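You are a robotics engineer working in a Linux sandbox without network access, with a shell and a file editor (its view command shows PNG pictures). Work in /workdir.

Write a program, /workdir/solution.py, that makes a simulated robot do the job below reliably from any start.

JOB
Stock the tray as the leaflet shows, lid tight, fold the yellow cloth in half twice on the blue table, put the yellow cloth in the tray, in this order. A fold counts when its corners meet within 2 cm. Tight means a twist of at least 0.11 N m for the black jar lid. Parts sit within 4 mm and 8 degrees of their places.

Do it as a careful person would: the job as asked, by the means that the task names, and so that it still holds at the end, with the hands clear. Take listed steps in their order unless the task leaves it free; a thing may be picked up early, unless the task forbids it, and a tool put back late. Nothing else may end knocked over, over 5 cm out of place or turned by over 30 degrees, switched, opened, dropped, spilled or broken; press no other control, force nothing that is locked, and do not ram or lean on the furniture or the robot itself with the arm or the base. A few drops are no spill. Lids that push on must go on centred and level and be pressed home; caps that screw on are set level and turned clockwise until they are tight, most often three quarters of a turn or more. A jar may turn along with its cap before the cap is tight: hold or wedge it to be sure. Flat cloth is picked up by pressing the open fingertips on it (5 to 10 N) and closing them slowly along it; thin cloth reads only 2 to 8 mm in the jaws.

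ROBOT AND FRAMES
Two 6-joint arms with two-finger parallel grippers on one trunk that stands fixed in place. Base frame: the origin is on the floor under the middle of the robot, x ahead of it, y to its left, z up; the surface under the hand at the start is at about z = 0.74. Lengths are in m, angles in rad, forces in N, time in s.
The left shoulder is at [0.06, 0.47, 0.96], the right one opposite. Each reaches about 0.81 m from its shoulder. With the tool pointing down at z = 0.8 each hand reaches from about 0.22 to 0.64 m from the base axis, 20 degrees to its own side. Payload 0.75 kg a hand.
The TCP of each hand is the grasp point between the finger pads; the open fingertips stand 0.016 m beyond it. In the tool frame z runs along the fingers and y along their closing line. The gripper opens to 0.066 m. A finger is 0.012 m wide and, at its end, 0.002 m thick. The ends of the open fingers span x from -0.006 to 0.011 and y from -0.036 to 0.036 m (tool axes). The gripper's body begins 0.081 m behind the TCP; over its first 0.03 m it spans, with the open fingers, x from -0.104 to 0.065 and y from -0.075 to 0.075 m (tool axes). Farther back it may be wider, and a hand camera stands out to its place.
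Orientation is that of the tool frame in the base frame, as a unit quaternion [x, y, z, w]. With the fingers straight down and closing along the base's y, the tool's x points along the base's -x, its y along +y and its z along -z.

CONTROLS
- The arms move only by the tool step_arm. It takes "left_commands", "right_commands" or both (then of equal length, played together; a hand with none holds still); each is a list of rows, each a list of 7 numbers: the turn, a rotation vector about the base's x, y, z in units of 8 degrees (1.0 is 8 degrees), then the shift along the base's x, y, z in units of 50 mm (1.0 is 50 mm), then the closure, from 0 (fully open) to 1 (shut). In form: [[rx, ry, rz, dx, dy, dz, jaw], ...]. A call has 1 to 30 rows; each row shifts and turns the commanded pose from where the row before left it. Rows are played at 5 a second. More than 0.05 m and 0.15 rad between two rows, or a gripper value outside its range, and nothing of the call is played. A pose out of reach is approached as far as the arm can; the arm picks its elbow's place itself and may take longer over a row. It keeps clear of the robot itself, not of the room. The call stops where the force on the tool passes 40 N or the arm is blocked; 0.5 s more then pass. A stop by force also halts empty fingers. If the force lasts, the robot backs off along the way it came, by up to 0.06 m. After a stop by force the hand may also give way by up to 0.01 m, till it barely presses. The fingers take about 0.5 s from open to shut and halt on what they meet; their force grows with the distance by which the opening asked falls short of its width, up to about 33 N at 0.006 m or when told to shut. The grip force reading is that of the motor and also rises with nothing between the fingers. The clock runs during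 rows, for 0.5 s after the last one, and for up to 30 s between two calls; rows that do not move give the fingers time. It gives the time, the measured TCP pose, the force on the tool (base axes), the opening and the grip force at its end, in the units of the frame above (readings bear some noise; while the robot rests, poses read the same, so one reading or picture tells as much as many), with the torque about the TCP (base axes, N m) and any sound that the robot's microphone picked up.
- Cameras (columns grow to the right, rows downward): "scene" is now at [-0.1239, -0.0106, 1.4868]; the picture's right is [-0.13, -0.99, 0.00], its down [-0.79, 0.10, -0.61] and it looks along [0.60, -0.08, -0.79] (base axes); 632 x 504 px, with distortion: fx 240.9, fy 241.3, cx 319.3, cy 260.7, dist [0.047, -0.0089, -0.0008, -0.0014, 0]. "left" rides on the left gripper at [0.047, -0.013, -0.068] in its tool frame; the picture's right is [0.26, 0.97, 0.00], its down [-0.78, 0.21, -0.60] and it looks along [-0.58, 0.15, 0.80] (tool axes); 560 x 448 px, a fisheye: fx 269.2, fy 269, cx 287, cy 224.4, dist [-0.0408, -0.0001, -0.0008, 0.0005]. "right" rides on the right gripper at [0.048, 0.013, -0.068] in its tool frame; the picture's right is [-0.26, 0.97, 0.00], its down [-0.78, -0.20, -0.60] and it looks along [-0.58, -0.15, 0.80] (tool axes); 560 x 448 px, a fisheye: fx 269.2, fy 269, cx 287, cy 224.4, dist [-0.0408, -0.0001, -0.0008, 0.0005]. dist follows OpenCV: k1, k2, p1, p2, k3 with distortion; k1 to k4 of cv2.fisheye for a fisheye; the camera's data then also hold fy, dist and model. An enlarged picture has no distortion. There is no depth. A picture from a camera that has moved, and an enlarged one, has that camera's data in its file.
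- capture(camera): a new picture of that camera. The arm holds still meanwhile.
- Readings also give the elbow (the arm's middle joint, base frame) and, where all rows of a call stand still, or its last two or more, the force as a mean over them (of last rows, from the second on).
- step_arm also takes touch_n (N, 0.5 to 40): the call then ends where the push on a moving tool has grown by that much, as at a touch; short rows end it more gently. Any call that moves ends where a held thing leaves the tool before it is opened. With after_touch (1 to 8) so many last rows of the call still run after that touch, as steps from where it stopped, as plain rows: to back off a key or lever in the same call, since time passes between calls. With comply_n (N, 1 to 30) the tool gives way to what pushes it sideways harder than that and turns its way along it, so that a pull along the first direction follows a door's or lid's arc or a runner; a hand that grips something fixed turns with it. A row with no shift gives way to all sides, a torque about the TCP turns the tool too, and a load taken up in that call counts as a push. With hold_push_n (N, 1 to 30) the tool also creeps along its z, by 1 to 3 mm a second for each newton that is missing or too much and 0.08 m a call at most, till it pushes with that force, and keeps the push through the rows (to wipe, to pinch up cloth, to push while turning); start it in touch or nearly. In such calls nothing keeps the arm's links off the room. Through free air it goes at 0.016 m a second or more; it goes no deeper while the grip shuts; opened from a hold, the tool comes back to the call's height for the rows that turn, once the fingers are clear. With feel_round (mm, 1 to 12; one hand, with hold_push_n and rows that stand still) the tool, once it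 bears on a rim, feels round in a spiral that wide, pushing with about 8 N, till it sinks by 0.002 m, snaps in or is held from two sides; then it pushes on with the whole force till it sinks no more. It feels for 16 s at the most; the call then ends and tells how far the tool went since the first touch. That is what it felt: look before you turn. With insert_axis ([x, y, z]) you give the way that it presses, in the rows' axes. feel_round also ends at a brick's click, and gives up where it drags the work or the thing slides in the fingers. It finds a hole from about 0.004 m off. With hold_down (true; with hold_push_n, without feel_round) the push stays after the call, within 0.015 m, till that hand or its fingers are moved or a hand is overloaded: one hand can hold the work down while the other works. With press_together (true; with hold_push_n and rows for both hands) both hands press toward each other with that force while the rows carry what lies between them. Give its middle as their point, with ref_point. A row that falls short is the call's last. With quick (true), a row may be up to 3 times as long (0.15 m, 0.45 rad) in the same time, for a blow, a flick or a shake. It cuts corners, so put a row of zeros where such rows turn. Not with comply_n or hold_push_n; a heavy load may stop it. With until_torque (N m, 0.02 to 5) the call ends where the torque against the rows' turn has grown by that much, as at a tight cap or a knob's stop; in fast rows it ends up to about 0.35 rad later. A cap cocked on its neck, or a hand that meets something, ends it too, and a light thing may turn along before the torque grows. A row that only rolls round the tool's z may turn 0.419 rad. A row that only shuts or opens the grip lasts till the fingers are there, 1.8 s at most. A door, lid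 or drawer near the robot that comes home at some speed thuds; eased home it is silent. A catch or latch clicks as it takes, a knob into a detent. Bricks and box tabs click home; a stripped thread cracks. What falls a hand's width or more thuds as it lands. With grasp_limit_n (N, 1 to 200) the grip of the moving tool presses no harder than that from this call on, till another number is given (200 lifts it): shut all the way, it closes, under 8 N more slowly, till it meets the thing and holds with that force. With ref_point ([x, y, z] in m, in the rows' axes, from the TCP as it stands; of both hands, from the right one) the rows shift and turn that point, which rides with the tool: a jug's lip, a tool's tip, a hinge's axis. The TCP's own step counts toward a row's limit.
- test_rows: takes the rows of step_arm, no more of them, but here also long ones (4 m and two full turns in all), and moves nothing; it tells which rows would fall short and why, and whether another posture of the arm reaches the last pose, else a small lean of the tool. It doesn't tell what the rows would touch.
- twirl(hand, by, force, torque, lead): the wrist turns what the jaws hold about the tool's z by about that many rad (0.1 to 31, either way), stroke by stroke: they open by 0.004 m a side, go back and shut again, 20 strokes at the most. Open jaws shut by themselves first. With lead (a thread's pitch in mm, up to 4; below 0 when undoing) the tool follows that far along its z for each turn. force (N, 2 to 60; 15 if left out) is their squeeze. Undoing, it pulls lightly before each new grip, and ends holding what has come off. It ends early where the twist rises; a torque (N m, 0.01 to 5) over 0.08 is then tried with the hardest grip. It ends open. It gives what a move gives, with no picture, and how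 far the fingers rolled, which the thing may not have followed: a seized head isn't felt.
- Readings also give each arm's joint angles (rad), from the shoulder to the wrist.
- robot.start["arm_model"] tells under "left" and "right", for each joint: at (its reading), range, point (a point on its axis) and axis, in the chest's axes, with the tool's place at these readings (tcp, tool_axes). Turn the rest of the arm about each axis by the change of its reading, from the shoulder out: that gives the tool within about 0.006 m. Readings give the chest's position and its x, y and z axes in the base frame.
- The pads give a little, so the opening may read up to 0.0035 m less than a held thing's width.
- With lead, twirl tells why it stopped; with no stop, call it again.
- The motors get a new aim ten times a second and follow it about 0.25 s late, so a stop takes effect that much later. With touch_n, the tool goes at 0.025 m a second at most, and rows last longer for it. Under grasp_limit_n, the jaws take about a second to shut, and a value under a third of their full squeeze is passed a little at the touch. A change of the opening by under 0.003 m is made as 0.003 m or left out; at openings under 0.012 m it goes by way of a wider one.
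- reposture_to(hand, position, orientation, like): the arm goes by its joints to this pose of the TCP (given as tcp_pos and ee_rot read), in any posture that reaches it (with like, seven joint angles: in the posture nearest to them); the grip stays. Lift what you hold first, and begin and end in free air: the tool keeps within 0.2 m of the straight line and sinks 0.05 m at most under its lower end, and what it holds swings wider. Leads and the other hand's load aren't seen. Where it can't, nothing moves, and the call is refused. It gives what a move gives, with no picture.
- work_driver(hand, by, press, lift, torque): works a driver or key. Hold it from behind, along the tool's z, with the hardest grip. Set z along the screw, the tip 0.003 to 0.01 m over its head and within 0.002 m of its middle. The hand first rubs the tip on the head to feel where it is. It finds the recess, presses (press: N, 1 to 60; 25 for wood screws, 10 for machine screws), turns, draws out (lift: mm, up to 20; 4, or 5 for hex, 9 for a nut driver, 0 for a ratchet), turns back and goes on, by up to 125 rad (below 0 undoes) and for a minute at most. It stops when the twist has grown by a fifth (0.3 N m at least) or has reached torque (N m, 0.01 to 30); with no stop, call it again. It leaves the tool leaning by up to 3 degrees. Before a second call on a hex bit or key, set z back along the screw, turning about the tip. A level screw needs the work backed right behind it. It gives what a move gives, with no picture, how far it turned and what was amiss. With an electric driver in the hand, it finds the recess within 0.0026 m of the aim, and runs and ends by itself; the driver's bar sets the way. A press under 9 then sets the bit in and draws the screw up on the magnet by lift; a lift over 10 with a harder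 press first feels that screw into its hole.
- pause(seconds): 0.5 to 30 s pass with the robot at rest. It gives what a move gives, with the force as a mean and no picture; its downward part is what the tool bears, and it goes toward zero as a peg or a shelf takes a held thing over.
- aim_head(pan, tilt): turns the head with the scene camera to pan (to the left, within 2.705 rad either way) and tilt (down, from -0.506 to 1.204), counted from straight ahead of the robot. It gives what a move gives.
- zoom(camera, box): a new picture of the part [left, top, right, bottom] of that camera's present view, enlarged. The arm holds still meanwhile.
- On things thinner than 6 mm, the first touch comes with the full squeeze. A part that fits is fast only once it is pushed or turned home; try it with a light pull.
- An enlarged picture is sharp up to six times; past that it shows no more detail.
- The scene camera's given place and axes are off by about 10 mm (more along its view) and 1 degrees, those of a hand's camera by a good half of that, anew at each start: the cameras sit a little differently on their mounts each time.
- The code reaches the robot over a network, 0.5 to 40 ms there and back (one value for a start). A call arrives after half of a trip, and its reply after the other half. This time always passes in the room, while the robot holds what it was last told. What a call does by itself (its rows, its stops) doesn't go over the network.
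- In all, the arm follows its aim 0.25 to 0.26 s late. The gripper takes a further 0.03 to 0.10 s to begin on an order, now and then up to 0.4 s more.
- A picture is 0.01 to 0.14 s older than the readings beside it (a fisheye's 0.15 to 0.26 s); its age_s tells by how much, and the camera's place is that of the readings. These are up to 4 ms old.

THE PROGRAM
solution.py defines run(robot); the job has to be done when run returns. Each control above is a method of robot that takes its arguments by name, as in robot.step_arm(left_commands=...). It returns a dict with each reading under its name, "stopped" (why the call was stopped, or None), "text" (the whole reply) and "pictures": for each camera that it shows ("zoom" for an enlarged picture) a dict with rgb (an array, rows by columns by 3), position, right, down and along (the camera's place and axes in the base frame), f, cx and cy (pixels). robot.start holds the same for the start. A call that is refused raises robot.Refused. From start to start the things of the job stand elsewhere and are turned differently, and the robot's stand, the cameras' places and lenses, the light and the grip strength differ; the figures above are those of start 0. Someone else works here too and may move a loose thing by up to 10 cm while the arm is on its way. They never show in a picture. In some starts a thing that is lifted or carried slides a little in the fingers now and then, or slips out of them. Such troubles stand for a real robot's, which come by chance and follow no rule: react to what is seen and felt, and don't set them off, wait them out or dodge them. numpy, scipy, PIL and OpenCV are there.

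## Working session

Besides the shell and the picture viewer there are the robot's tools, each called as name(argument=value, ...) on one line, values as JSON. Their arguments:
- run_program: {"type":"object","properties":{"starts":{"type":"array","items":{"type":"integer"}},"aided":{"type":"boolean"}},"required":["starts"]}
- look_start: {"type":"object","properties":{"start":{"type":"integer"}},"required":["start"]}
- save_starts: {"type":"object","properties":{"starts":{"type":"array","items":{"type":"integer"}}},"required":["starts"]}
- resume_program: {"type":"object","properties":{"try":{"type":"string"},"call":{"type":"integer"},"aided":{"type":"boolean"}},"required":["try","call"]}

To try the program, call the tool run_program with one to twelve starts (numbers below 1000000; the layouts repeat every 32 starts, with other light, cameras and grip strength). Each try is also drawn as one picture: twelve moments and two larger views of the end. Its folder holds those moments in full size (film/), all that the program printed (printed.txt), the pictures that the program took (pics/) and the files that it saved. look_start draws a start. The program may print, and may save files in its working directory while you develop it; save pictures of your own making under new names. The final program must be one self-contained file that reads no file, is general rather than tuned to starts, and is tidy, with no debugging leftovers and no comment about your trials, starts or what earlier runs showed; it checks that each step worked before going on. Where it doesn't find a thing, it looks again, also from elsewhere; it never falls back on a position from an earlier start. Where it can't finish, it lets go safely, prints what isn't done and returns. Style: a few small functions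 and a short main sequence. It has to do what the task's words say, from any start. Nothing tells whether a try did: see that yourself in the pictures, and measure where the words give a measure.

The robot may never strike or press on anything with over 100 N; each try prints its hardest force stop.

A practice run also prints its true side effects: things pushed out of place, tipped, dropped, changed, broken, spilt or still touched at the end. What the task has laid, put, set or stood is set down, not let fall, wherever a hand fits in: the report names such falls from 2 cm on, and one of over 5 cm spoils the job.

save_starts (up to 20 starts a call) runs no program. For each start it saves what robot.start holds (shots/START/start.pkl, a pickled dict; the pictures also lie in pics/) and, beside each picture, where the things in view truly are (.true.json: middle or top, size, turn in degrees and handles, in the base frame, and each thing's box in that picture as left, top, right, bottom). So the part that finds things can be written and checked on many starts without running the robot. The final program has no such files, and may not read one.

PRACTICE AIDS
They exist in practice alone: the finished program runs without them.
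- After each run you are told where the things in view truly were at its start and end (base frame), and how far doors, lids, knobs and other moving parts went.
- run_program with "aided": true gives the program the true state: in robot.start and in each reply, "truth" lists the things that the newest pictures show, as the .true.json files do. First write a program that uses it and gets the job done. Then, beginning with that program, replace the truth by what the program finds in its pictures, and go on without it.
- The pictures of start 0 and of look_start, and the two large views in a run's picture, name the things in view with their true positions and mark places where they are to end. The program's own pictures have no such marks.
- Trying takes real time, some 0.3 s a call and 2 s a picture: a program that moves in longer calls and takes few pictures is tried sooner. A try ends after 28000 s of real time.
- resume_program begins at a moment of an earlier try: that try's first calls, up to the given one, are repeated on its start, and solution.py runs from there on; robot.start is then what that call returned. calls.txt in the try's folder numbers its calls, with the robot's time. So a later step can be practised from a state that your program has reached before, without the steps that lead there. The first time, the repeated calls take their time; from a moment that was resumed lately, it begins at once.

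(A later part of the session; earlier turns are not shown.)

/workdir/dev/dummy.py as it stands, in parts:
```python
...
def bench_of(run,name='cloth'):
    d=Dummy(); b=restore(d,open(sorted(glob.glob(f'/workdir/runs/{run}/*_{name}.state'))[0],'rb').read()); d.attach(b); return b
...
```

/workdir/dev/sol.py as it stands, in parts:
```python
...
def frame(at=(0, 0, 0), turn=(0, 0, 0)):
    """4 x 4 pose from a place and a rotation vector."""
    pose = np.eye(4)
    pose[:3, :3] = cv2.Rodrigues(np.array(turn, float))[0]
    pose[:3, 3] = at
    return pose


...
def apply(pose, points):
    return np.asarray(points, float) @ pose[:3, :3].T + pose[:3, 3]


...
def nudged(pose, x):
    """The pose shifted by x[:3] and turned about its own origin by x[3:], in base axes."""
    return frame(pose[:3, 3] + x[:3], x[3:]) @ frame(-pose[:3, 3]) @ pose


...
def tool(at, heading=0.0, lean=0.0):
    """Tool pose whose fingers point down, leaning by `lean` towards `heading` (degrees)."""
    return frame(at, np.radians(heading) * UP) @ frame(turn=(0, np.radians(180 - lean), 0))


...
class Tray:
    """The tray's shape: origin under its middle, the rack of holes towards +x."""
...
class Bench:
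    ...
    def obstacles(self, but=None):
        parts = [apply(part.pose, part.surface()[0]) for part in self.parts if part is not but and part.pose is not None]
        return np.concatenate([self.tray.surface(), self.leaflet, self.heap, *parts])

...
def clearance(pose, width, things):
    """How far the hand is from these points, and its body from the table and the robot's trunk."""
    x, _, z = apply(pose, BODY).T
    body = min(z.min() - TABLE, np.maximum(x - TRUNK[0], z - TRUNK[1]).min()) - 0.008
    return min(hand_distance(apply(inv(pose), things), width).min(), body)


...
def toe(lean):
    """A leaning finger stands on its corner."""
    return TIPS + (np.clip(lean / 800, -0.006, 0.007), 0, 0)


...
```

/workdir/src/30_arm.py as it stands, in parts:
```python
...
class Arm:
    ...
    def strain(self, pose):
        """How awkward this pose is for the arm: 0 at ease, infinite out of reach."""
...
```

```bash
cd /workdir; cat exp/h2.py dev/smoke_h.py dev/harness.py; cat src/30_arm.py
```

```text
VARIANTS={(0.4457, 0.3152, 1.0028, 0.2819, -0.0625, 1.067): {'keep': 1, 'shake': 0.011, 'chord': 0.011, 'edge': 0.017, 'squeeze': 4, 'name': 'D', 'stow': True}, (0.3186, 0.153, 1.0155, 0.3384, -0.0982, 0.9848): {'keep': 1, 'shake': 0.011, 'chord': 0.011, 'edge': 0.017, 'squeeze': 4, 'name': 'D', 'stow': False}, (0.3775, 0.2689, 0.9884, 0.3486, -0.0506, 0.9896): {'keep': 0, 'shake': 0.011, 'chord': 0.028, 'edge': 0.028, 'squeeze': 4, 'name': 'A', 'stow': False}, (0.4739, 0.3382, 0.997, 0.3454, -0.0712, 1.0204): {'keep': 0, 'shake': 0.011, 'chord': 0.028, 'edge': 0.028, 'squeeze': 4, 'name': 'A', 'stow': True}, (0.3585, 0.2142, 1.0513, 0.3385, -0.0975, 0.9739): {'keep': 1, 'shake': 0.011, 'chord': 0.011, 'edge': 0.017, 'squeeze': 4, 'name': 'D', 'stow': False}, (0.3191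, 0.1526, 1.0277, 0.3292, -0.1264, 1.0316): {'keep': 0, 'shake': 0.011, 'chord': 0.028, 'edge': 0.028, 'squeeze': 200, 'name': 'B', 'stow': False}, (0.3185, 0.1527, 1.0666, 0.3234, -0.1409, 1.0217): {'keep': 1, 'shake': 0.028, 'chord': 0.028, 'edge': 0.028, 'squeeze': 4, 'name': 'C', 'stow': True}, (0.3616, 0.2079, 1.0078, 0.2792, -0.0729, 1.0837): {'keep': 1, 'shake': 0.028, 'chord': 0.028, 'edge': 0.028, 'squeeze': 200, 'name': 'E', 'stow': False}, (0.3059, 0.1775, 1.0785, 0.3401, -0.0915, 1.0027): {'keep': 0, 'shake': 0.011, 'chord': 0.028, 'edge': 0.028, 'squeeze': 4, 'name': 'A', 'stow': False}, (0.3617, 0.2087, 1.0028, 0.3419, -0.0843, 1.0086): {'keep': 0, 'shake': 0.011, 'chord': 0.028, 'edge': 0.028, 'squeeze': 200, 'name': 'B', 'stow': True}, (0.3003, 0.187, 1.0828, 0.3511, -0.0256, 0.9526): {'keep': 1, 'shake': 0.028, 'chord': 0.028, 'edge': 0.028, 'squeeze': 4, 'name': 'C', 'stow': False}, (0.2775, 0.0796, 1.0579, 0.3186, -0.1522, 1.0203): {'keep': 1, 'shake': 0.028, 'chord': 0.028, 'edge': 0.028, 'squeeze': 200, 'name': 'E', 'stow': False}}
VARIANT=dict(limit=800,**{'keep': 0, 'shake': 0.011, 'chord': 0.028, 'edge': 0.028, 'squeeze': 4})

def run(robot):
    global SQUEEZE
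    VARIANT.update(VARIANTS[min(VARIANTS,key=lambda k:length(np.r_[robot.start['left_tcp_pos'],robot.start['right_tcp_pos']]-k))]); SQUEEZE=VARIANT['squeeze']
    robot=Rec(robot); b=Bench(robot); set_up(b); clear_table(b); b.park(); checkpoint(b,'cloth'); trace('variant',VARIANT)
    for attempt in range(6):
        try:
            flat=see_closely(b,spread(b),1); checkpoint(b,'edge')
            strip=turn_strip(b,fold(b,flat)); checkpoint(b,'turned')
            packet=fold(b,strip); checkpoint(b,'fold2')
            late=robot.last['time']>640; stowed=late or VARIANT['stow'] or attempt
            if stowed: stow(b,packet)
            if robot.last['time']>640: return
            unfold(b,bool(stowed))
        except Trouble as e:
            print(e); trace('trouble',e); snap(b,'trouble'); put_down(b)
            if robot.last['time']>760: return
        except robot.Refused as e: print(e); trace('refused',e); return
from dummy import *
def fake_pinch(bench,arm,pick,most=1):
    if pick.cost==np.inf: print('   NO PICK',arm.side); return False
    bench.travel(arm,arm.within_reach(pick.pose@frame((0,0,-0.09)))); arm.move(pick.pose); arm.grip(0); arm.rise(0.008); return True
sol.pinch=fake_pinch; sol.snap=sol.state=sol.draw=lambda *a:None; sol.Arm.look=lambda *a:None; sol.cloth_truth=lambda *a:None
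old=sol.ridging
def ridging(*a): r=old(*a); print('      lean',a[1].side,r[0]); return r
sol.ridging=ridging
for run in ('039_start67','039_start69','039_start87','039_start82','040_start118'):
    b=bench_of(run); b.heap=b.heap[:0]; print(run,b.desk[:3,3],b.spot(0,0))
    def see(bench,c,layers,in_tray=False):
        bench.park(); return box(c,*((SIDE,SIDE) if layers==1 else (0.16,0.16) if layers==4 else (0.16,SIDE) if c[0]<b.desk[0,3]+0.15 else (SIDE,0.16)),layers)
    sol.see_closely=see; sol.see_cloth=lambda b:o
    pinch_all(b,sol.free_edge(b,box(b.spot(0.2,0.22),SIDE,SIDE,1))); sol.lay_out(b,aside(b,-0.08,0.085),0.29); c=between(b)[:3,3]-(0.145,0,0); release(*b.arms); summary(b,'flat')
    o=see(b,c,1); print('   flat',lies_flat(b,o,0.014),c-b.spot(0.18,aside(b,0.06,0.2)))
    o=sol.fold(b,o); summary(b,'fold1')
    o=sol.turn_strip(b,o); summary(b,'turn')
    o=sol.fold(b,o); summary(b,'fold2')
    sol.unfold(b,False); release(b.left); b.park(); summary(b,'unfold')
    sol.stow(b,o); summary(b,'stow')
    sol.unfold(b,True); summary(b,'take')
import pickle, time, os, sys, traceback
np.set_printoptions(precision=4, suppress=True, linewidth=200)
REC = None
def trace(*a):
    if REC: REC.log(*a)
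    elif os.environ.get('TRACE'): print(*a)
def keep(name, thing):
    if REC: pickle.dump(thing, open(f'{REC.n:04d}_{name}.pkl', 'wb'))
def draw(name, image):
    if REC: cv2.imwrite(f'{REC.n:04d}_{name}.png', np.uint8(np.clip(image, 0, 255))[..., ::-1])
def truth(name):
    return REC.truth.get(name)
class Rec:
    def __init__(s, robot):
        global REC
        REC = s; s.truth = {}
        s._r = robot; s.Refused = robot.Refused; s.start = robot.start; s.n = 0; s.t0 = time.time()
        s.f = open('log.pkl', 'wb'); s.txt = open('log.txt', 'w'); s._dump('start', {}, robot.start); s.last = robot.start
    def _dump(s, name, kw, r):
        q = {k: v for k, v in r.items() if k != 'pictures'}
        q['pictures'] = {k: {a: b for a, b in v.items() if a != 'rgb'} for k, v in r.get('pictures', {}).items()}
        for k, v in r.get('pictures', {}).items(): cv2.imwrite(f'p{s.n:04d}_{k}.png', np.asarray(v['rgb'])[..., ::-1], [cv2.IMWRITE_PNG_COMPRESSION, 1])
        for t in r.get('truth', None) or []: s.truth[t['name']] = t
        pickle.dump((s.n, name, kw, q), s.f); s.f.flush()
    def log(s, *a):
        print(f'[{s.n} t={s.last.get("time", 0):.0f}]', *a, file=s.txt, flush=True)
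    def __getattr__(s, name):
        fn = getattr(s._r, name)
        def call(**kw):
            r = fn(**kw); s.n += 1; s._dump(name, kw, r)
            if 'time' in r: s.last = r
            return r
        return call

def checkpoint(b, name):
    import copy
    robot = b.robot; b.robot = None
    for a in b.arms: a.robot = None; a.reply = {k: v for k, v in a.reply.items() if k != 'pictures'}
    head = b.head; b.head = dict(head, rgb=np.zeros(np.shape(head['rgb']), np.uint8))
    import zlib
    plain = lambda o: dict(o.__dict__)
    state = dict(plain(b), arms=None, left=plain(b.left), right=plain(b.right), tray=b.tray.pose, parts=[p.pose for p in b.parts], loose=[p.name for p in b.loose], truth=REC.truth)
    open(f'{REC.n:04d}_{name}.state', 'wb').write(zlib.compress(pickle.dumps(state)))
    b.robot = robot; b.head = head
    for a in b.arms: a.robot = robot
def restore(robot, blob):
    import zlib, base64
    state = pickle.loads(zlib.decompress(base64.b64decode(blob) if isinstance(blob, str) else blob))
    b = Bench.__new__(Bench); b.__dict__.update(state); b.robot = robot
    if REC: REC.truth = {**state['truth'], **REC.truth}
    for side in ('left', 'right'):
        a = Arm.__new__(Arm); a.push = 0.0; a.__dict__.update(state[side]); a.robot = robot; setattr(b, side, a)
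    b.arms = (b.left, b.right); b.tray = Tray(state['tray']); b.parts = make_parts()
    for p, pose in zip(b.parts, state['parts']): p.pose = pose
    b.loose = [p for p in b.parts if p.name in state['loose']]
    return b
def report(*names):
    for n in names or ('white tester jar','black jar lid','tester spray','orange roll-on','massage stick','wooden tray'):
        t=truth(n)
        if t: trace('truth',{k:v for k,v in t.items() if k not in('box','size','foot_top_z')})
def cloth_truth(arm=None):
    t=truth('yellow cloth')
    if not t: return None
    return np.array(t['own_corners']).round(3).tolist(), t['lies_open']
def gaps():
    c=np.array(truth('yellow cloth')['own_corners']); return [round(1000*length(c[i]-c[j])) for i,j in ((0,1),(1,2),(2,3),(3,0),(0,2),(1,3))]
def snap(b,name,outline=None):
    if not REC: return
    if outline and name=='spread': v=outline.view
    elif name=='end': v=b.look(apply(b.tray.pose,(-0.03,0,0)),0.13)
    elif name in('fold1','fold2','turned','patted'): v=b.look(outline.centre,0.16 if name in('fold1','turned') else 0.11)
    else: v=b.look(b.spot(0.18,0.1 if name!='hang' else -0.1,0.08 if name in('hang','lay') else 0),0.3 if name=='lay' else 0.22)
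    t=truth('yellow cloth')
    if name=='spread' and b.robot.last['time']>VARIANT.get('limit',380): raise b.robot.Refused('practice time is up')
    trace('snap',name,cloth_truth(),gaps(),[(a.side,fingertips(a).round(3),a.width) for a in b.arms if holding(a)])
    img=np.uint8(v.rgb).copy(); px=lambda p:tuple(int(round(u)) for u in v.project(p))
    if outline and name=='spread':
        for p in outline.points[::4]: cv2.circle(img,px(p),0,(255,0,255),-1)
        for tip in outline.tips():
            cv2.circle(img,px(tip.at),4,(255,0,0) if tip.doubt<1.5 else (0,0,0),1); cv2.putText(img,f'{tip.doubt:.1f}',px(tip.at-unit(tip.sides.sum(0))*0.015),0,0.5,(255,255,255),1,cv2.LINE_AA)
    for k,c in enumerate(t['own_corners'] if t else []):
        cv2.circle(img,px(c),2,(0,255,0),-1); cv2.putText(img,f'{k}',px(np.add(c,(-0.015,0.0,0))),0,0.55,(0,255,0),1,cv2.LINE_AA)
    cv2.putText(img,f'{REC.n} {name} {t["lies_open"]} {[g for g in gaps() if g<100] if name not in ("spread","lay") else ""}',(3,20),0,0.7,(255,255,255),2,cv2.LINE_AA)
    draw('snap',img)
def clear_table(b):
    NAMES=dict(zip('jar lid spray roll-on stick'.split(),('white tester jar','black jar lid','tester spray','orange roll-on','massage stick')))
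    for again in range(3):
        try: b.survey(b.loose[0])
        except Trouble: pass
        missed=[]
        for part in sorted([p for p in b.loose if p.pose is not None],key=lambda p:-p.height*(p.pose[2,2]>0.5)):
            things=b.obstacles(part)
            c,arm,hand=min(((effort(a,h,opening(part),things)+abs(l)/15,a,h) for a in b.arms for l,h in holds(part,part.pose)[::2]),key=lambda c:c[0])
            if c==np.inf: missed.append(part); continue
            other=b.left if arm is b.right else b.right; b.park(other)
            arm.closure=1-opening(part,0.025)/OPEN
            b.travel(arm,arm.within_reach(raised(hand,0.07))); arm.move(raised(hand,0.02),hand)
            if arm.grip(0,3)<0.006: missed.append(part); arm.move(arm.within_reach(raised(hand,0.12))); continue
            arm.move(arm.within_reach(raised(hand,0.12)),tool((b.desk[0,3]-0.045,0.15*arm.sign,0.87),bearing(-hand[:3,0])),speed=0.24)
            if arm.width<0.006: missed.append(part)
            arm.grip(OPEN,2)
            part.pose=None
        for p in missed: p.pose=None
        b.loose=missed
        if not missed: break
    b.loose=[]; b.heap=np.zeros((0,3))
def resumed(robot):
    t,call,closure,blob=min(STATES,key=lambda s:abs(s[0]-robot.start['time']))
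    robot=Rec(robot); robot.n=call; b=restore(robot,blob)
    for a in b.arms: a.reply=robot.start; a.closure=closure.get(a.side,a.closure)
    return b
def state(bench,name,look=False):
    if not REC or not truth('yellow cloth'): return
    if look: bench.look(sum(fingertips(a) for a in bench.arms if a.pose[2,3]<0.9)/sum(a.pose[2,3]<0.9 for a in bench.arms),0.21)
    trace('state',name,np.round(truth('yellow cloth')['own_corners'],4).tolist(),[(a.side,fingertips(a).round(4).tolist(),a.width,round(57.3*a.pose[2,1],2)) for a in bench.arms])
# ---------------------------------------------------------------- arms

OPEN = 0.066
WRIST, REACH = (0, 0, -0.2), 0.594  # the wrist in tool axes, and how far from the shoulder it may go
PINCH, TIPS = np.array([0.002, 0, 0.01]), np.array([0.002, 0, 0.016])  # in tool axes: where the fingers hold, and end
BODY = np.array([(-0.12, 0, -0.081), (0.068, 0, -0.058), (0, 0.078, -0.08), (0, -0.078, -0.08)])  # its corners
JOINTS = [0, 1, 3, 4, 5, 6]
SLACK = np.array([1.5, 13, 5, 2, 2.5, 1.5]) * 1e-3  # how far friction lets each joint trail its aim (rad)
STIFFNESS = np.array([60, 265, 227, 10, 37, 10])  # of each joint (N m/rad)
# spread of an arm's errors: joint zeros, place and turn of its base, place and turn of its camera
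ARM_SPREAD = np.r_[0.03, 0.02, 0.02, 0.08, 0.04, 0.05, [0.004] * 3, [0.01] * 3, [0.006] * 3, [0.008] * 3]


def closure_for(width):
    return float(np.clip(1 - width / OPEN, 0, 1))


def hand_distance(points, width):
    """Rough distance of points (tool axes) from a gripper that is open by `width`."""
    x, y, z = np.moveaxis(points, -1, 0)
    y, back = np.abs(y), 0.016 - z
    out = y - width / 2

    def box(x0, x1, half, z0, z1):
        return np.max([x0 - x, x - x1, y - half, z0 - z, z - z1], 0)

    fingers = np.max([-back, back - 0.1, -out, 0.9 * (out - np.minimum(0.003 + 0.48 * back, 0.04)),
                      -x - 0.006 - 0.2 * back, 0.9 * (x - np.minimum(0.007 + 0.45 * back, 0.035))], 0)
    return np.min([fingers, box(-0.035, 0.04, 0.078, -0.25, -0.08), box(0.035, 0.068, 0.028, -0.1, -0.058),
                   box(-0.12, 0, 0.026, -0.15, -0.081)], 0)


class Arm:
    """One arm: its calibrated kinematics and its moves. All poses are true poses, not readings."""

    def __init__(self, robot, side):
        self.robot, self.side = robot, side
        model = robot.start["arm_model"][side]
        chest = np.array(robot.start["chest position"])
        self.zero = np.array(model["at"])[JOINTS]
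        self.pivots = np.array(model["point"])[JOINTS] + chest
        self.axes = unit(np.array(model["axis"])[JOINTS])
        self.home = frame(model["tcp"] + chest, Rotation.from_matrix(np.array(model["tool_axes"]).T).as_rotvec())
        self.shoulder = self.pivots[1]
        self.sign = np.sign(self.shoulder[1])
        self.limits = np.array(model["range"])[JOINTS] + [0.04, -0.04]
        self.limits[2, 0] = 0.6  # never quite stretched out
        self.error = np.zeros(len(ARM_SPREAD))
        self.camera = inv(self.read_pose(robot.start)) @ stated_pose(robot.start["pictures"][side])
        self.reply, self.closure, self.drive, self.push = robot.start, 0.0, np.zeros(6), 0.0

    def read_pose(self, reply):
        return frame(reply[self.side + "_tcp_pos"], Rotation.from_quat(reply[self.side + "_ee_rot"]).as_rotvec())

    def chain(self, q):
        """Nominal tool pose and Jacobian at the joint angles q."""
        pose, pivots, axes = np.eye(4), [], []
        for pivot, axis, angle in zip(self.pivots, self.axes, q - self.zero):
            pivots.append(apply(pose, pivot))
            axes.append(pose[:3, :3] @ axis)
            link = frame(turn=axis * angle)
            link[:3, 3] = pivot - link[:3, :3] @ pivot
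            pose = pose @ link
        pose = pose @ self.home
        return pose, np.vstack([np.cross(axes, pose[:3, 3] - np.array(pivots)).T, np.transpose(axes)])

    def base(self, error):
        return frame(self.shoulder + error[6:9], error[9:12]) @ frame(-self.shoulder)

    def correction(self, q, error):
        """What turns a pose read at the joint angles q into the true one."""
        return self.base(error) @ self.chain(q + error[:6])[0] @ inv(self.chain(q)[0])

    def camera_correction(self, q, error):
        read = self.chain(q)[0]
        mount = nudged(self.camera, error[12:]) @ inv(self.camera)
        return self.correction(q, error) @ read @ mount @ inv(read)

    @property
    def q(self):
        return np.array(self.reply[self.side + "_joint angles"])[JOINTS]

    @property
    def pose(self):
        return self.correction(self.q, self.error) @ self.read_pose(self.reply)

    @property
    def width(self):
        return self.reply[self.side + "_grip_width"]

    @property
    def force(self):
        return np.array(self.reply[self.side + "_ft_force"])

    def pose_at(self, q):
        return self.base(self.error) @ self.chain(q + self.error[:6])[0]

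    def joints_for(self, pose, q=None):
        """Joint readings at which the tool has this pose, searched from q, and whether it gets there."""
        pose = inv(self.base(self.error)) @ pose
        if q is None:
            wrist, sense = apply(pose, WRIST) - self.shoulder, self.axes[0, 2]
            elbow = 0.2 + 2 * np.arccos(min(length(wrist) / 0.606, 0.99))
            shoulder = 1.47 - elbow / 2 - np.arcsin(wrist[2] / length(wrist))
            q = np.array([np.radians(bearing(wrist)) * sense, shoulder, elbow, 0, 0, 0])
            q[3:] = Rotation.from_rotvec(turn_of(inv(self.chain(q)[0]) @ pose)).as_euler("ZYZ") * [sense, 1, sense]
        else:
            q = q + self.error[:6]
        for _ in range(20):
            now, jacobian = self.chain(q)
            miss = gap(now, pose)
            if length(miss) < 1e-5:
                break
            step = np.linalg.solve(jacobian.T @ jacobian + 1e-5 * np.eye(6), jacobian.T @ miss)
            q = q + step * min(1, 0.4 / np.abs(step).max())
        return q - self.error[:6], length(miss) < 1e-3

    def stretch(self, pose):
        return length(apply(pose, WRIST) - self.shoulder)

    def strain(self, pose):
        """How awkward this pose is for the arm: 0 at ease, infinite out of reach."""
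        if not 0.22 < self.stretch(pose) < REACH:
            return np.inf
        q, found = self.joints_for(pose)
        if not found or q[4] < 0.25 or np.any(q < self.limits[:, 0]) or np.any(q > self.limits[:, 1]):
            return np.inf
        return max(self.stretch(pose) - 0.55, 0) * 25 + max(0.6 - q[4], 0) * 3 + (q[3] / 2) ** 2 + (q[5] / 2.5) ** 2

    def within_reach(self, pose):
        out = apply(pose, WRIST) - self.shoulder
        level = length(out[:2])
        return shifted(pose, -np.r_[out[:2], 0] / level * max(level - np.sqrt((REACH - 0.002) ** 2 - out[2] ** 2), 0))

    def swing(self, start, end):
        """Poses on the way from start to end when the joints turn evenly."""
        a, b = self.joints_for(start, self.q)[0], self.joints_for(end)[0]
        way = gap(start, end)
        count = int(max(length(way[:3]) / 0.04, np.abs(b - a).max() / 0.13, length(way[3:]) / 0.13)) + 1
        return [self.pose_at(a + (b - a) * k / count) for k in range(count + 1)]

    def aim(self, q):
        """The commanded pose that holds the joints at q against sag, friction and what the hand pushes down on."""
        sag = np.array([0, -0.012 - 0.016 * np.sin(q[1] + 0.2), -0.01, 0, 0.002, 0])
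        bend = -self.push * self.chain(q)[1][2] / STIFFNESS if self.push else 0
        return self.chain(q + sag + bend + SLACK * self.drive)[0]

    def rows(self, poses, counts, push=0.0):
        """Rows that take the tool through these poses, with so many rows for each, pushing down with this force."""
        true, q, rows = self.pose, self.joints_for(self.pose, self.q)[0], []
        aim, self.push = self.aim(q), push
        for pose, count in zip(poses, counts):
            for k in range(1, count + 1):
                before, q = q, self.joints_for(nudged(true, gap(true, pose) * k / count), q)[0]
                self.drive = np.where(np.abs(q - before) > 0.001, np.sign(q - before), self.drive)
                step, aim = gap(aim, self.aim(q)), self.aim(q)
                parts = int(max(length(step[:3]) / 0.049, length(step[3:]) / 0.145)) + 1
                rows += [np.r_[step[3:] / np.radians(8), step[:3] / 0.05] / parts] * parts
            true = pose
        return [[*map(float, row), self.closure] for row in rows]

    def counts(self, poses, speed):
        """How many rows each leg through the poses takes at this speed."""
        ways = [gap(start, end) for start, end in zip([self.pose, *poses], poses)]
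        return [int(max(length(way[:3]) * 5, length(way[3:]) * 1.6) / speed) + 1 for way in ways]

    def play(self, rows, **options):
        return play_both({self: rows}, **options)

    def rest(self, count=1):
        return [[0.0] * 6 + [self.closure]] * count

    def move(self, *poses, speed=0.2, **options):
        """Go through the poses in straight lines; gives why the move was stopped, if it was."""
        stopped = self.play(self.rows(poses, self.counts(poses, speed)), **options)
        trace("move", self.side, np.round(poses[-1][:3, 3], 4), np.round(gap(poses[-1], self.pose) * ([1e3] * 3 + [57] * 3), 1), self.force, self.width, stopped or "")  #DEV
        return stopped

    def lower(self, pose):
        """Go down to the pose in shrinking steps that correct sideways; gives whether nothing halted the hand."""
        stalls = 0
        while (height := self.pose[2, 3] - pose[2, 3]) > 0.0012 and stalls < 3:
            down, push = min(height, max(height / 2, 0.004), 0.015), self.force[2]
            stopped = self.move(raised(pose, height - down), speed=0.08)
            stalled = self.pose[2, 3] - pose[2, 3] > height - 0.3 * down
            stalls = 3 if stopped or stalled and self.force[2] > max(push, 0) + 10 else (stalls + 1) * stalled
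        return height < 0.004

    def rise(self, height, **options):
        """Come up off what the hand bears on: at first the arm only unbends."""
        start, back = self.pose, unit(self.give(UP))
        for _ in range(4):
            if self.pose[2, 3] < start[2, 3] + 0.001:
                self.move(shifted(self.pose, 0.009 * back), speed=0.1)
        self.move(raised(start, height), speed=0.1, **options)

    def way(self, direction):
        """A true direction in the axes of the rows."""
        q = self.joints_for(shifted(self.pose, 0.005 * direction), self.q)[0]
        return unit(gap(self.chain(self.joints_for(self.pose, self.q)[0])[0], self.chain(q)[0])[:3])

    def give(self, force):
        """How far beyond a thing the tool must be aimed to push on it with this force."""
        slopes = self.chain(self.q)[1][:3]
        return slopes @ (force @ slopes / STIFFNESS)

    def press(self, force, rows=None, **options):
        """Bear down with this force, at rest or through the rows; being soft, the arm is aimed aslant for it."""
        axis = self.way(-UP) if "feel_round" in options else unit(self.give(-UP))
        stopped = self.play(rows or self.rest(5), hold_push_n=force, insert_axis=axis.tolist(), **options)
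        trace("press", self.side, np.round(self.pose[:3, 3], 4), self.force, self.reply[self.side + "_ft_torque"], self.width, (stopped or "")[:70])  #DEV
        self.drive[1] = 1
        return stopped

    def ease(self):
        """Take the push away again, without lifting."""
        for _ in range(4):
            if self.force[2] > 5:
                self.play([[0.0, 0.0, 0.0, *map(float, self.give(UP * min(self.force[2] - 2, 12)) / 0.05), self.closure]])

    def grip(self, width, wait=4, **options):
        self.closure = closure_for(width)
        self.play(self.rest(wait), **options)
        return self.width

    def look(self, box=None):
        self.play(self.rest())
        q = self.q
        if box is None:
            picture = self.robot.capture(camera=self.side)["pictures"][self.side]
        else:
            picture = self.robot.zoom(camera=self.side, box=box)["pictures"]["zoom"]
        view = View(picture, self.camera_correction(q, self.error), self.pose, self.width)
        view.q = q
        return view


def play_both(rows, **options):
    """Play each arm's rows at once; gives why they were stopped, if they were."""
    most = max(map(len, rows.values()))
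    for i in range(0, most, 30):
        reply = next(iter(rows)).robot.step_arm(**options, **{
            arm.side + "_commands": (rows[arm] + arm.rest(most))[i:min(i + 30, most)] for arm in rows})
        for arm in rows:
            arm.reply = reply
        if reply["stopped"]:
            break
    return reply["stopped"]


def together(paths, speed=0.2, **options):
    """Take both hands through their poses at once; `paths` gives equally many for each arm."""
    counts = np.max([arm.counts(poses, speed) for arm, poses in paths.items()], 0)
    stopped = play_both({arm: arm.rows(poses, counts) for arm, poses in paths.items()}, **options)
    for arm, poses in paths.items(): trace("move2", arm.side, np.round(poses[-1][:3, 3], 4), np.round(gap(poses[-1], arm.pose) * ([1e3] * 3 + [57] * 3), 1), arm.force, arm.width, stopped or "")  #DEV
    return stopped
```

```bash
cd /workdir; cat src/60_bench.py src/40_tray.py; cat dev/dummy.py
```

```text
# ---------------------------------------------------------------- the bench: calibration and map

LEAFLET_UP = np.array([0.55, 0, 1])  # the slope of the leaflet's face
TRUNK = (0.175, 0.835)  # x of the front and z of the top of the deck between the arms


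def looking(wrist, target, heading):
    """Tool pose with the wrist at a given place and the hand camera turned to the target."""
    pose = tool(wrist, heading)
    for _ in range(3):
        have, want = pose[:3, :3] @ unit((-0.35, 0, 0.94)), unit(target - apply(pose, (0.047, 0, 0.132)))
        pose = nudged(pose, np.r_[0, 0, 0, np.cross(have, want)])
    return pose @ frame((0, 0, 0.2))


class Bench:
    """The robot at its table: both arms, the head camera and the tray, in one calibrated frame."""

    # wrist places and headings from which each hand camera looks at the tray to calibrate its arm
    SIGHTS = {"right": [((0.23, -0.40, 1.12), 10), ((0.23, -0.16, 1.04), 10), ((0.23, -0.16, 1.04), 90),
                        ((0.50, -0.18, 1.06), 90), ((0.50, -0.18, 1.11), -60), ((0.51, -0.40, 1.06), -30)],
              "left": [((0.30, 0.20, 1.14), 10), ((0.21, -0.05, 1.06), 10), ((0.21, -0.06, 1.02), -95),
                       ((0.39, 0.02, 1.06), -125), ((0.46, 0.10, 1.06), 10), ((0.48, 0.20, 1.06), -40)]}

    def __init__(self, robot):
        self.robot = robot
        self.left, self.right = self.arms = Arm(robot, "left"), Arm(robot, "right")
        self.head, self.correction, self.tray = None, np.eye(4), None
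        self.bounds, self.desk, self.leaflet, self.heap = None, None, None, np.zeros((0, 3))
        self.parts = make_parts()
        self.loose = list(self.parts)

    def park(self, *arms):
        """Take the hands up and aside, out of the head camera's way."""
        for arm in arms or self.arms:
            home = tool((0.3, 0.45 * arm.sign, 1.06))
            if length(gap(arm.pose, home)) > 0.05:
                arm.move(raised(arm.pose, max(TABLE + 0.17 - arm.pose[2, 3], 0)), home, speed=0.24)

    def look(self, centre=None, radius=0.1):
        """A head picture: the whole view, or enlarged to a ball of this radius."""
        if centre is None:
            self.head = self.robot.capture(camera="scene")["pictures"]["scene"]
            return View(self.head, self.correction)
        whole = View(self.head, self.correction)
        size = np.array(whole.rgb.shape[1::-1])
        depth = (centre - whole.eye) @ whole.pose[:3, 2]
        half = size * np.clip(self.head["f"] * radius / depth / size[1], 1 / 14, 0.49)
        middle = np.clip(whole.project(centre), half, size - half)
        box = [int(round(v)) for v in np.r_[middle - half, middle + half]]
        return View(self.robot.zoom(camera="scene", box=box)["pictures"]["zoom"], self.correction)

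    def find_tray(self):
        """Find the tray, and by it the true pose of the head camera over the table."""
        for pan, tilt in ((0.0, 0.88), (-0.35, 0.8), (0.35, 0.95)):
            self.robot.aim_head(pan=pan, tilt=tilt)
            self.tray = Tray(rough_tray(self.look()))
            view = self.look(self.tray.pose[:3, 3], 0.19)
            x, share = fit_shape([view], self.tray, lambda x: [view.pose @ inv(nudged(view.pose, x)) @ self.tray.pose],
                                 [0.03] * 6, reaches=(24, 12, 8, 5, 3, 2))
            trace("head", np.round(x * ([1e3] * 3 + [57] * 3), 1), share)  #DEV
            if share[0] > 0.5:
                self.correction = nudged(view.pose, x) @ inv(view.pose)
                return
        raise Trouble("the tray was not found")

    def track_tray(self):
        """Follow the tray if it has been moved; gives the picture of it."""
        for attempt in range(2):
            start = rough_tray(self.look()) if attempt else self.tray.pose
            view = self.look(start[:3, 3], 0.19)
            x, share = fit_shape([view], self.tray, lambda x: [nudged(start, np.r_[x[:2], 0, 0, 0, x[2]])],
                                 [0.02, 0.02, 0.05], reaches=(12, 8, 5, 3, 2))
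            move = nudged(start, np.r_[x[:2], 0, 0, 0, x[2]]) @ inv(self.tray.pose)
            trace("tray", share, np.round(x * 1000, 1))  #DEV
            if share[0] > 0.45:
                if length(apply(move, self.tray.hole("stick")) - self.tray.hole("stick")) > 0.002:
                    self.move_tray(move)
                break
        return view

    def move_tray(self, move):
        for thing in [self.tray] + [part for part in self.parts if part not in self.loose]:
            thing.pose = move @ thing.pose

    def calibrate(self):
        """Fit the arms' errors and the tray's place to hand pictures of the tray."""
        views, first = [], self.tray.pose
        for arm in self.arms:
            for wrist, heading in self.SIGHTS[arm.side]:
                arm.move(looking(wrist, apply(first, (0.03, 0, 0.02)), heading), speed=0.24)
                views.append((arm, arm.look()))
            self.park(arm)
        self.fit(views)

    def fit(self, views):
        first = self.tray.pose

        def parts(x):
            return {self.left: x[:18], self.right: x[18:36]}, nudged(first, np.r_[x[36:38], 0, 0, 0, x[38]])

        def place(x):
            errors, tray = parts(x)
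            return [inv(arm.camera_correction(view.q, errors[arm])) @ tray for arm, view in views]

        x, shares = fit_shape([view for _, view in views], self.tray, place, np.r_[ARM_SPREAD, ARM_SPREAD, 0.02, 0.02, 0.03],
                              reaches=(45, 30, 20, 12, 8, 5, 3, 2))
        errors, self.tray.pose = parts(x)
        self.left.error, self.right.error = errors[self.left], errors[self.right]
        self.correction = self.tray.pose @ inv(first) @ self.correction
        trace("calibrated", np.round(shares, 2), self.tray.pose[:3, 3], np.degrees(turn_of(self.tray.pose)))  #DEV
        for arm in self.arms: trace(arm.side, np.round(np.degrees(arm.error[:6]), 2), np.round(arm.error[6:] * 1000, 1))  #DEV
        if np.median(shares.reshape(2, -1), 1).min() < 0.55:
            raise Trouble("the hand cameras could not make out the tray")

    def map_table(self):
        """Find the blue table's bounds and the face of the leaflet that stands on it."""
        view, grid = self.look(), plane_grid((0.1, -0.8), (1.1, 0.8), 0.005, TABLE)
        pixels = view.project(grid)
        blue = (sample(view.likeness("table"), pixels) > 0.3) & view.contains(pixels)
        blue = grid[largest(blue) > 0]
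        self.bounds = ConvexHull(blue[:, :2]).equations
        along = frame(turn=np.radians(wrapped(4 * cv2.minAreaRect(np.float32(blue[:, :2]))[2]) / 4) * UP)
        self.desk = along @ frame((np.percentile(apply(inv(along), blue)[:, 0], 0.5), 0, TABLE))
        trace("desk", self.desk[:3, 3], np.degrees(turn_of(self.desk)[2]))  #DEV
        view = self.look(apply(self.tray.pose, (0.2, 0.2, 0.05)), 0.25)
        places = plane_grid(*apply(self.tray.pose, [(0.1, 0, 0), (0.3, 0.5, 0)])[:, :2], 0.005, TABLE).reshape(-1, 3)
        white, along = view.likeness("white"), np.linspace(0.01, 0.1, 8)[:, None]
        face = np.r_[along * (0, -2, 0) + 0.006 * LEAFLET_UP, along * LEAFLET_UP + (0, -0.006, 0)]
        beside = np.r_[along * (0, -2, 0) - (0.008, 0, 0), along * LEAFLET_UP + (0, 0.008, 0)]
        best = (-np.inf, None)
        for turn in (frame(turn=np.radians(yaw) * UP) for yaw in range(-12, 13, 2)):
            on, off = (sample(white, view.project(places[:, None] + apply(turn, p))).mean(1) for p in (face, beside))
            best = max(best, ((on - off).max(), shifted(turn, places[(on - off).argmax()])), key=lambda b: b[0])
        trace("leaflet", best[0], best[1][:3, 3], np.degrees(turn_of(best[1])[2]))  #DEV
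        self.leaflet = apply(best[1], [(0, -y, 0) + z * LEAFLET_UP for y in np.linspace(0, 0.42, 29)
                                       for z in np.linspace(0, 0.265, 20)])

    def on_table(self, points, margin=0.0):
        return (np.asarray(points)[..., :2] @ self.bounds[:, :2].T + self.bounds[:, 2]).max(-1) < -margin

    def spot(self, x, y, z=0.0):
        """The place x behind the table's near edge, y to the left of the tray and z over the table."""
        return apply(self.desk, (x, y + apply(inv(self.desk), self.tray.surface(0.02))[:, 1].max(), z))

    def table_places(self, step, margin=0.0):
        """Places on the table that the tray and the leaflet leave free."""
        places = plane_grid((0.15, -0.6), (0.85, 0.7), step, TABLE).reshape(-1, 3)
        places = places[self.on_table(places, margin) & ~self.tray.covers(places, margin)]
        return places[cKDTree(self.leaflet[:, :2]).query(places[:, :2])[0] > 0.012 + margin]

    def overlook(self):
        """Pictures of the table and the tray, the head's first, each with the places to search in it."""
        self.park()
        tray_view = self.track_tray()
        on_table, on_tray = self.table_places(0.004, 0.004), self.tray.surface(0.004)
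        yield self.look(apply(self.tray.pose, (0.05, 0.33, 0.02)), 0.36), on_table
        yield tray_view, on_tray[on_tray[:, 2] < TABLE + 0.01]
        yield tray_view, on_tray[on_tray[:, 2] > TABLE + 0.01]
        for arm, y in ((self.left, 0.4), (self.right, 0.15), (self.left, 0.2)):
            target = apply(self.tray.pose, (0, y, 0))
            self.travel(arm, looking(target + 0.38 * UP + 0.12 * unit(arm.shoulder - target), target,
                                     bearing(target - arm.shoulder)))
            view = arm.look()
            self.park(arm)
            yield view, on_table

    def survey(self, wanted, distrust=False):
        """Map the cloth and the loose parts anew, looking from elsewhere too until the wanted part is found."""
        for i, (view, places) in enumerate(self.overlook()):
            if i == 0:
                grid = plane_grid((0.15, -0.6), (0.85, 0.7), 0.01, TABLE + 0.01)
                cloth = (sample(view.likeness("cloth"), view.project(grid)) > 0.3) & self.on_table(grid)
                depth = cv2.distanceTransform(largest(cloth & ~self.tray.covers(grid, 0.03)), cv2.DIST_L2, 3)
                self.heap = (grid + np.minimum(0.012 * depth, 0.055)[..., None] * UP)[depth > 0]
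            for part in self.loose if i == 0 else [wanted]:
                pose = part.search(view, places)
                part.pose = part.pose if pose is None and (i or part is not wanted) else pose
            if wanted.pose is not None and (i or not distrust):
                return
        if wanted.pose is None:
            raise Trouble(f"the {wanted.name} was not found")

    def obstacles(self, but=None):
        parts = [apply(part.pose, part.surface()[0]) for part in self.parts if part is not but and part.pose is not None]
        return np.concatenate([self.tray.surface(), self.leaflet, self.heap, *parts])

    def travel(self, arm, goal, load=None):
        """Go to the goal over whatever is in the way. `load` is a carried part and its pose in the tool."""
        things = self.obstacles(load and load[0])
        tree = cKDTree(things)
        carried = apply(load[1], load[0].surface(0.01)[0]) if load else np.zeros((1, 3))
        start, level = arm.pose, max(arm.pose[2, 3], goal[2, 3])
        for lift in np.arange(0, 0.25, 0.02):
            ends = [arm.within_reach(raised(pose, level + lift - pose[2, 3])) for pose in (start, goal)]
            way = arm.swing(*ends)
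            if all(clearance(pose, arm.width, things) > 0.015 and tree.query(apply(pose, carried))[0].min() > 0.022
                   and pose[2, 3] > level - 0.02 for pose in way):
                break
        return arm.move(*way, goal, speed=0.24)


def clearance(pose, width, things):
    """How far the hand is from these points, and its body from the table and the robot's trunk."""
    x, _, z = apply(pose, BODY).T
    body = min(z.min() - TABLE, np.maximum(x - TRUNK[0], z - TRUNK[1]).min()) - 0.008
    return min(hand_distance(apply(inv(pose), things), width).min(), body)


# ---------------------------------------------------------------- the tray

class Tray:
    """The tray's shape: origin under its middle, the rack of holes towards +x."""

    HALF, HEIGHT, RACK = np.array([0.154, 0.12]), 0.03, 0.086
    WELL, FLOOR = np.array([-0.034, 0.0]), 0.006  # middle and height of the open compartment's floor
    HOLES = {"jar": (0.080, 0.023), "spray": (0.010, 0.016), "roll-on": (-0.043, 0.0108), "stick": (-0.092, 0.0089)}

    def __init__(self, pose):
        self.pose = pose

    def hole(self, name):
        return apply(self.pose, (0.12, self.HOLES[name][0], self.HEIGHT))

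    def edges(self, eye, reach):
        """Points, tangents, wood-side normals and pixel bias of the outline and, for a close fit, the rims."""
        parts, (x, y), rack = [], self.HALF, self.RACK

        def line(start, end, z, bias=0.0):
            points = np.linspace((*start, z), (*end, z), int(length(np.subtract(end, start)) / 0.006))[1:-1]
            inward = np.cross(UP, unit(points[-1] - points[0]))
            return points, np.tile(inward, (len(points), 1)), np.full(len(points), bias)

        corners = [(rack, -y), (x, -y), (x, y), (rack, y), (-x, y), (-x, -y), (rack, -y)]
        for i, ends in enumerate(zip(corners, corners[1:])):
            points, inward, bias = line(*ends, self.HEIGHT)
            ahead = (eye - points[0]) @ inward[0]
            if ahead < -0.01:
                parts.append((points * [1, 1, 0], 0 * inward + UP, bias))
            if i < 3 and (ahead > 0 or reach < 9):
                parts.append((points, inward, bias))
            elif ahead > 0.01:  # a wall with a rounded top
                outward = unit(np.cross(np.cross(inward[0], UP), eye - points[0]))
                parts.append((points + 0.003 * (inward - UP + outward * np.sign(outward[2])), inward, bias))
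        if reach < 9:
            parts.append(line((rack - 3e-4, y), (rack - 3e-4, -y), self.HEIGHT, 1.2))
            for centre, radius in self.HOLES.values():
                out = np.array([towards(a) for a in np.linspace(0, 360, int(radius * 1500), endpoint=False)])
                parts.append(((0.12, centre, self.HEIGHT) + radius * out, out, np.full(len(out), -0.3)))
        points, inward, bias, along = (np.concatenate(a) for a in zip(*[
            (p, n, b, np.gradient(p, axis=0)) for p, n, b in parts]))
        return points, unit(along), inward, bias

    @staticmethod
    def contrast(colours, edges, reach):
        red, blue = colours[..., 0], colours[..., 2]
        wood = red - 0.7 * blue if reach < 9 else 100 * (red - blue) / (red + blue + 20)
        return wood[:, 2:] - wood[:, :-2]

    def surface(self, step=0.007):
        points = plane_grid(-self.HALF, self.HALF + 1e-6, step, self.HEIGHT).reshape(-1, 3)
        points[np.abs(points[:, :2] - self.WELL).max(1) < 0.112, 2] = self.FLOOR
        return apply(self.pose, points)

    def covers(self, points, margin=0.0):
        return np.all(np.abs(apply(inv(self.pose), points)[..., :2]) < self.HALF + margin, axis=-1)


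def rough_tray(view):
    """Where the picture best shows a wooden rectangle with four dark holes on blue."""
    grid = plane_grid((0.1, -0.7), (0.9, 0.7), 0.003, TABLE + Tray.HEIGHT)
    rgb = sample(view.rgb, view.project(grid))
    wood = np.clip((rgb[..., 0] - rgb[..., 2]) / (rgb.sum(-1) + 10) * 6, -1, 1).astype(np.float32)
    dark = np.log(blur(rgb[..., 0], 6) + 5) - np.log(blur(rgb[..., 0], 1) + 5)
    patch = plane_grid((-0.21, -0.21), (0.2101, 0.2101), 0.003, 0)
    best = (-np.inf, None)
    for yaw in np.radians(np.arange(-45, 46, 3)):
        local = apply(frame(turn=-yaw * UP), patch)[..., :2]
        outside = (np.abs(local) - Tray.HALF).max(-1)
        outline = (outside < 0) * (outside > -0.03) / 1.0 - (outside > 0) * (outside < 0.03) / 1.0
        holes = sum(length(local - (0.12, y)) < radius for y, radius in Tray.HOLES.values()) / 1.0
        score = sum(cv2.matchTemplate(image, np.float32(mask / np.abs(mask).sum()), cv2.TM_CCORR)
                    for image, mask in ((wood, outline), (dark, holes)))
        i, j = np.unravel_index(score.argmax(), score.shape)
        if score[i, j] > best[0]:
            best = (score[i, j], frame((*grid[i + 70, j + 70, :2], TABLE), yaw * UP))
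    return best[1]


"""kinematic stand-in for smoke tests of the motion code"""
import sys; sys.path.insert(0,'/workdir/dev')
from replay import *
class Dummy:
    class Refused(Exception): pass
    def __init__(s): s.log=[]
    def attach(s,b): s.b=b; s.cmd={a:a.chain(a.q)[0] for a in b.arms}; s.reply={**b.left.reply,**{k:v for k,v in b.right.reply.items() if k.startswith('right')}}; s.off={a:inv(a.chain(a.q)[0])@a.read_pose(a.reply) for a in b.arms}
    def step_arm(s,left_commands=None,right_commands=None,**kw):
        r=dict(s.reply); r['stopped']=None
        for a,rows in zip(s.b.arms,(left_commands,right_commands)):
            if rows is None: continue
            assert 0<len(rows)<=30
            q=np.array(r[a.side+'_joint angles'])[JOINTS]
            for row in rows:
                assert length(np.array(row[3:6]))<=1.001 and length(np.array(row[:3]))*8<=8.6, row
                s.cmd[a]=nudged(s.cmd[a],np.r_[np.array(row[3:6])*0.05,np.radians(8)*np.array(row[:3])])
                e=a.error; a.error=0*e; q,ok=a.joints_for(s.cmd[a],q); a.error=e
                s.log.append((a.side,a.pose_at(q),q,ok))
            p=a.chain(q)[0]@s.off[a]; full=np.zeros(7); full[JOINTS]=q
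            r[a.side+'_joint angles']=full; r[a.side+'_tcp_pos']=p[:3,3]; r[a.side+'_ee_rot']=Rotation.from_matrix(p[:3,:3]).as_quat(); r[a.side+'_grip_width']=max(OPEN*(1-rows[-1][6]),0.003)
        s.reply=r; return r
def bench_of(run,name='cloth'):
    d=Dummy(); b=restore(d,open(sorted(glob.glob(f'/workdir/runs/{run}/*_{name}.state'))[0],'rb').read()); d.attach(b); return b
def box(centre,dx,dy,layers):
    o=Outline.__new__(Outline); c=np.array([(1,1),(-1,1),(-1,-1),(1,-1),(1,1)])*[dx/2,dy/2]+centre[:2]
    p=np.concatenate([np.linspace(a,b,int(length(b-a)*1000),endpoint=False) for a,b in zip(c,c[1:])])
    o.points=np.c_[p,np.full(len(p),TABLE+THICK*layers)]; o.free=np.ones(len(p),bool); o.layers=layers; o.centre=o.points.mean(0); o.share=dx*dy/SIDE**2; return o
def summary(b,label):
    log=b.robot.log; things=b.obstacles()
    for side,a in zip(('left','right'),b.arms):
        l=[x for x in log if x[0]==side]
        if l: print(f'   {label} {side} rows {len(l)} ik {all(x[3] for x in l)} stretch {max(a.stretch(x[1]) for x in l):.3f} limits {min(min((x[2]-a.limits[:,0]).min(),(a.limits[:,1]-x[2]).min()) for x in l):.2f} q4 {min(x[2][4] for x in l):.2f} clear {min(clearance(x[1],0.03,things) for x in l):.3f} at {min(l,key=lambda x:clearance(x[1],0.03,things))[1][:3,3].round(3)}')
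    b.robot.log=[]
if __name__=='__main__':
    def fake_pinch(bench,arm,pick,most=1):
        if pick.cost==np.inf: print('   NO PICK',arm.side); return False
        bench.travel(arm,arm.within_reach(pick.pose@frame((0,0,-0.09)))); arm.move(pick.pose); arm.grip(0); arm.rise(0.008); return True
    sol.pinch=fake_pinch; sol.snap=lambda *a:None; sol.Arm.look=lambda *a:None; sol.cloth_truth=lambda *a:None
    for run in ('039_start67','039_start69','039_start87','039_start82'):
        b=bench_of(run); b.heap=b.heap[:0]; print(run,b.desk[:3,3],b.spot(0,0)); b.look=lambda *a:type('V',(),{'rgb':0})
        def see(bench,layers=1):
            if holding(b.left) and layers==2: return box(between(b)[:3,3]+(0.18,0.006,0),0.2,0.16,2)
            if holding(b.left):
                h=between(b)[:3,3]; see.last=h[:2]-(0.24,0); return box(h-(0.14,0,0),0.2,SIDE/layers,layers)
            if layers==4: return box(np.r_[0.41,b.spot(0.265,aside(b,0.02,0.13))[1:]],0.16,0.16,4)
            return box(see.last+(0.08,0),0.16,SIDE*2/layers,layers)
        sol.see_cloth=see
        flat=box(b.spot(0.22,0.22),SIDE,SIDE,1); sol.spread=lambda bench:free_edge(bench,flat)
        o=first_fold(b); summary(b,'fold1')
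        turn_strip(b,o); summary(b,'turn')
        o=second_fold(b,box(b.spot(0.185,aside(b,0.02,0.13)),SIDE,0.16,2)); print('   tilts',[[round(np.degrees(np.arcsin(x[1][0,2]))) for x in b.robot.log if x[0]==s and x[1][2,3]<0.78 and x[1][0,3]>0.44][-1:] for s in('left','right')]); summary(b,'fold2')
        stow(b,o); summary(b,'stow')
        lid=b.parts[1]; b.track_tray=lambda:None; sol.screw_down=lambda b,lid:print('   stroke',len(stroke(b,b.right,lid)),b.tray.pose[:3,3]) or True
        b.right.grip=lambda *a:0.008
        tighten(b,lid); summary(b,'lid')
```

```bash
cd /workdir; grep -n "def effort" -A12 src/70_stock.py; cat > /tmp/t.py <<'E'
import sys; sys.path.insert(0,'/workdir/dev')
from dummy import *
for run in ('039_start67','039_start69','039_start87','039_start82','040_start118'):
    b=bench_of(run); b.heap=b.heap[:0]; things=b.obstacles()
    at=apply(b.tray.pose,(*Tray.WELL,0.014))
    for heading in (-90,90,0):
        print(run,heading,[(lean,round(clearance(p:=nudged(tool(at,heading,lean),(0,0,0,0,0.008,0))@frame(-toe(lean)),0.022,things),3),round(b.right.strain(p),1)) for lean in (0,-10,-20,10)])
E
python3 /tmp/t.py
```

```text
14:def effort(arm, pose, width, things):
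15-    """The cost of working at this pose: infinite where the arm cannot get or the hand does not fit."""
16-    if arm.stretch(pose) > REACH:
17-        return np.inf
18-    room = min(clearance(raised(pose, up), width, things) for up in (0, 0.03))
19-    if room < 0.003:
20-        return np.inf
21-    return arm.strain(pose) + 0.1 * arm.strain(arm.within_reach(raised(pose, 0.06))) + 0.01 / min(room, 0.02)
22-
23-
24-def holds(part, pose):
25-    """Ways to take the part at this pose: (lean, tool pose) for the fingers round its gripping height."""
26-    if pose[2, 2] > 0.5:
039_start67 -90 [(0, np.float64(0.008), np.float64(0.7)), (-10, np.float64(0.007), np.float64(0.5)), (-20, np.float64(0.007), np.float64(0.4)), (10, np.float64(0.008), np.float64(0.8))]
039_start67 90 [(0, np.float64(0.008), np.float64(0.2)), (-10, np.float64(0.007), np.float64(0.1)), (-20, np.float64(0.007), np.float64(0.1)), (10, np.float64(0.008), np.float64(0.3))]
039_start67 0 [(0, np.float64(0.008), np.float64(0.0)), (-10, np.float64(0.007), np.float64(0.0)), (-20, np.float64(-0.004), np.float64(0.0)), (10, np.float64(0.008), np.float64(0.2))]
039_start69 -90 [(0, np.float64(0.008), np.float64(0.8)), (-10, np.float64(0.008), np.float64(0.7)), (-20, np.float64(0.007), np.float64(0.6)), (10, np.float64(0.008), np.float64(0.9))]
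039_start69 90 [(0, np.float64(0.008), np.float64(0.1)), (-10, np.float64(0.007), np.float64(0.1)), (-20, np.float64(0.007), np.float64(0.1)), (10, np.float64(0.008), np.float64(0.2))]
039_start69 0 [(0, np.float64(0.008), np.float64(0.1)), (-10, np.float64(0.007), np.float64(0.1)), (-20, np.float64(-0.004), np.float64(0.1)), (10, np.float64(0.008), np.float64(0.1))]
039_start87 -90 [(0, np.float64(0.008), np.float64(0.7)), (-10, np.float64(0.008), np.float64(0.6)), (-20, np.float64(0.007), np.float64(0.5)), (10, np.float64(0.008), np.float64(0.8))]
039_start87 90 [(0, np.float64(0.008), np.float64(0.2)), (-10, np.float64(0.007), np.float64(0.2)), (-20, np.float64(0.007), np.float64(0.1)), (10, np.float64(0.008), np.float64(0.3))]
039_start87 0 [(0, np.float64(0.008), np.float64(0.0)), (-10, np.float64(0.007), np.float64(0.0)), (-20, np.float64(-0.004), np.float64(0.0)), (10, np.float64(0.008), np.float64(0.1))]
039_start82 -90 [(0, np.float64(0.008), np.float64(0.6)), (-10, np.float64(0.007), np.float64(0.4)), (-20, np.float64(0.007), np.float64(0.3)), (10, np.float64(0.008), np.float64(0.7))]
039_start82 90 [(0, np.float64(0.008), np.float64(0.3)), (-10, np.float64(0.007), np.float64(0.2)), (-20, np.float64(0.007), np.float64(0.2)), (10, np.float64(0.008), np.float64(0.4))]
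039_start82 0 [(0, np.float64(0.008), np.float64(0.0)), (-10, np.float64(0.007), np.float64(0.0)), (-20, np.float64(-0.004), np.float64(0.0)), (10, np.float64(0.008), np.float64(0.3))]Traceback (most recent call last):
  File "/tmp/t.py", line 4, in <module>
    b=bench_of(run); b.heap=b.heap[:0]; things=b.obstacles()
  File "/workdir/dev/dummy.py", line 23, in bench_of
    d=Dummy(); b=restore(d,open(sorted(glob.glob(f'/workdir/runs/{run}/*_{name}.state'))[0],'rb').read()); d.attach(b); return b
                                ~~~~~~~~~~~~~~~~~~~~~~~~~~~~~~~~~~~~~~~~~~~~~~~~~~~~~~~~^^^
IndexError: list index out of range
```

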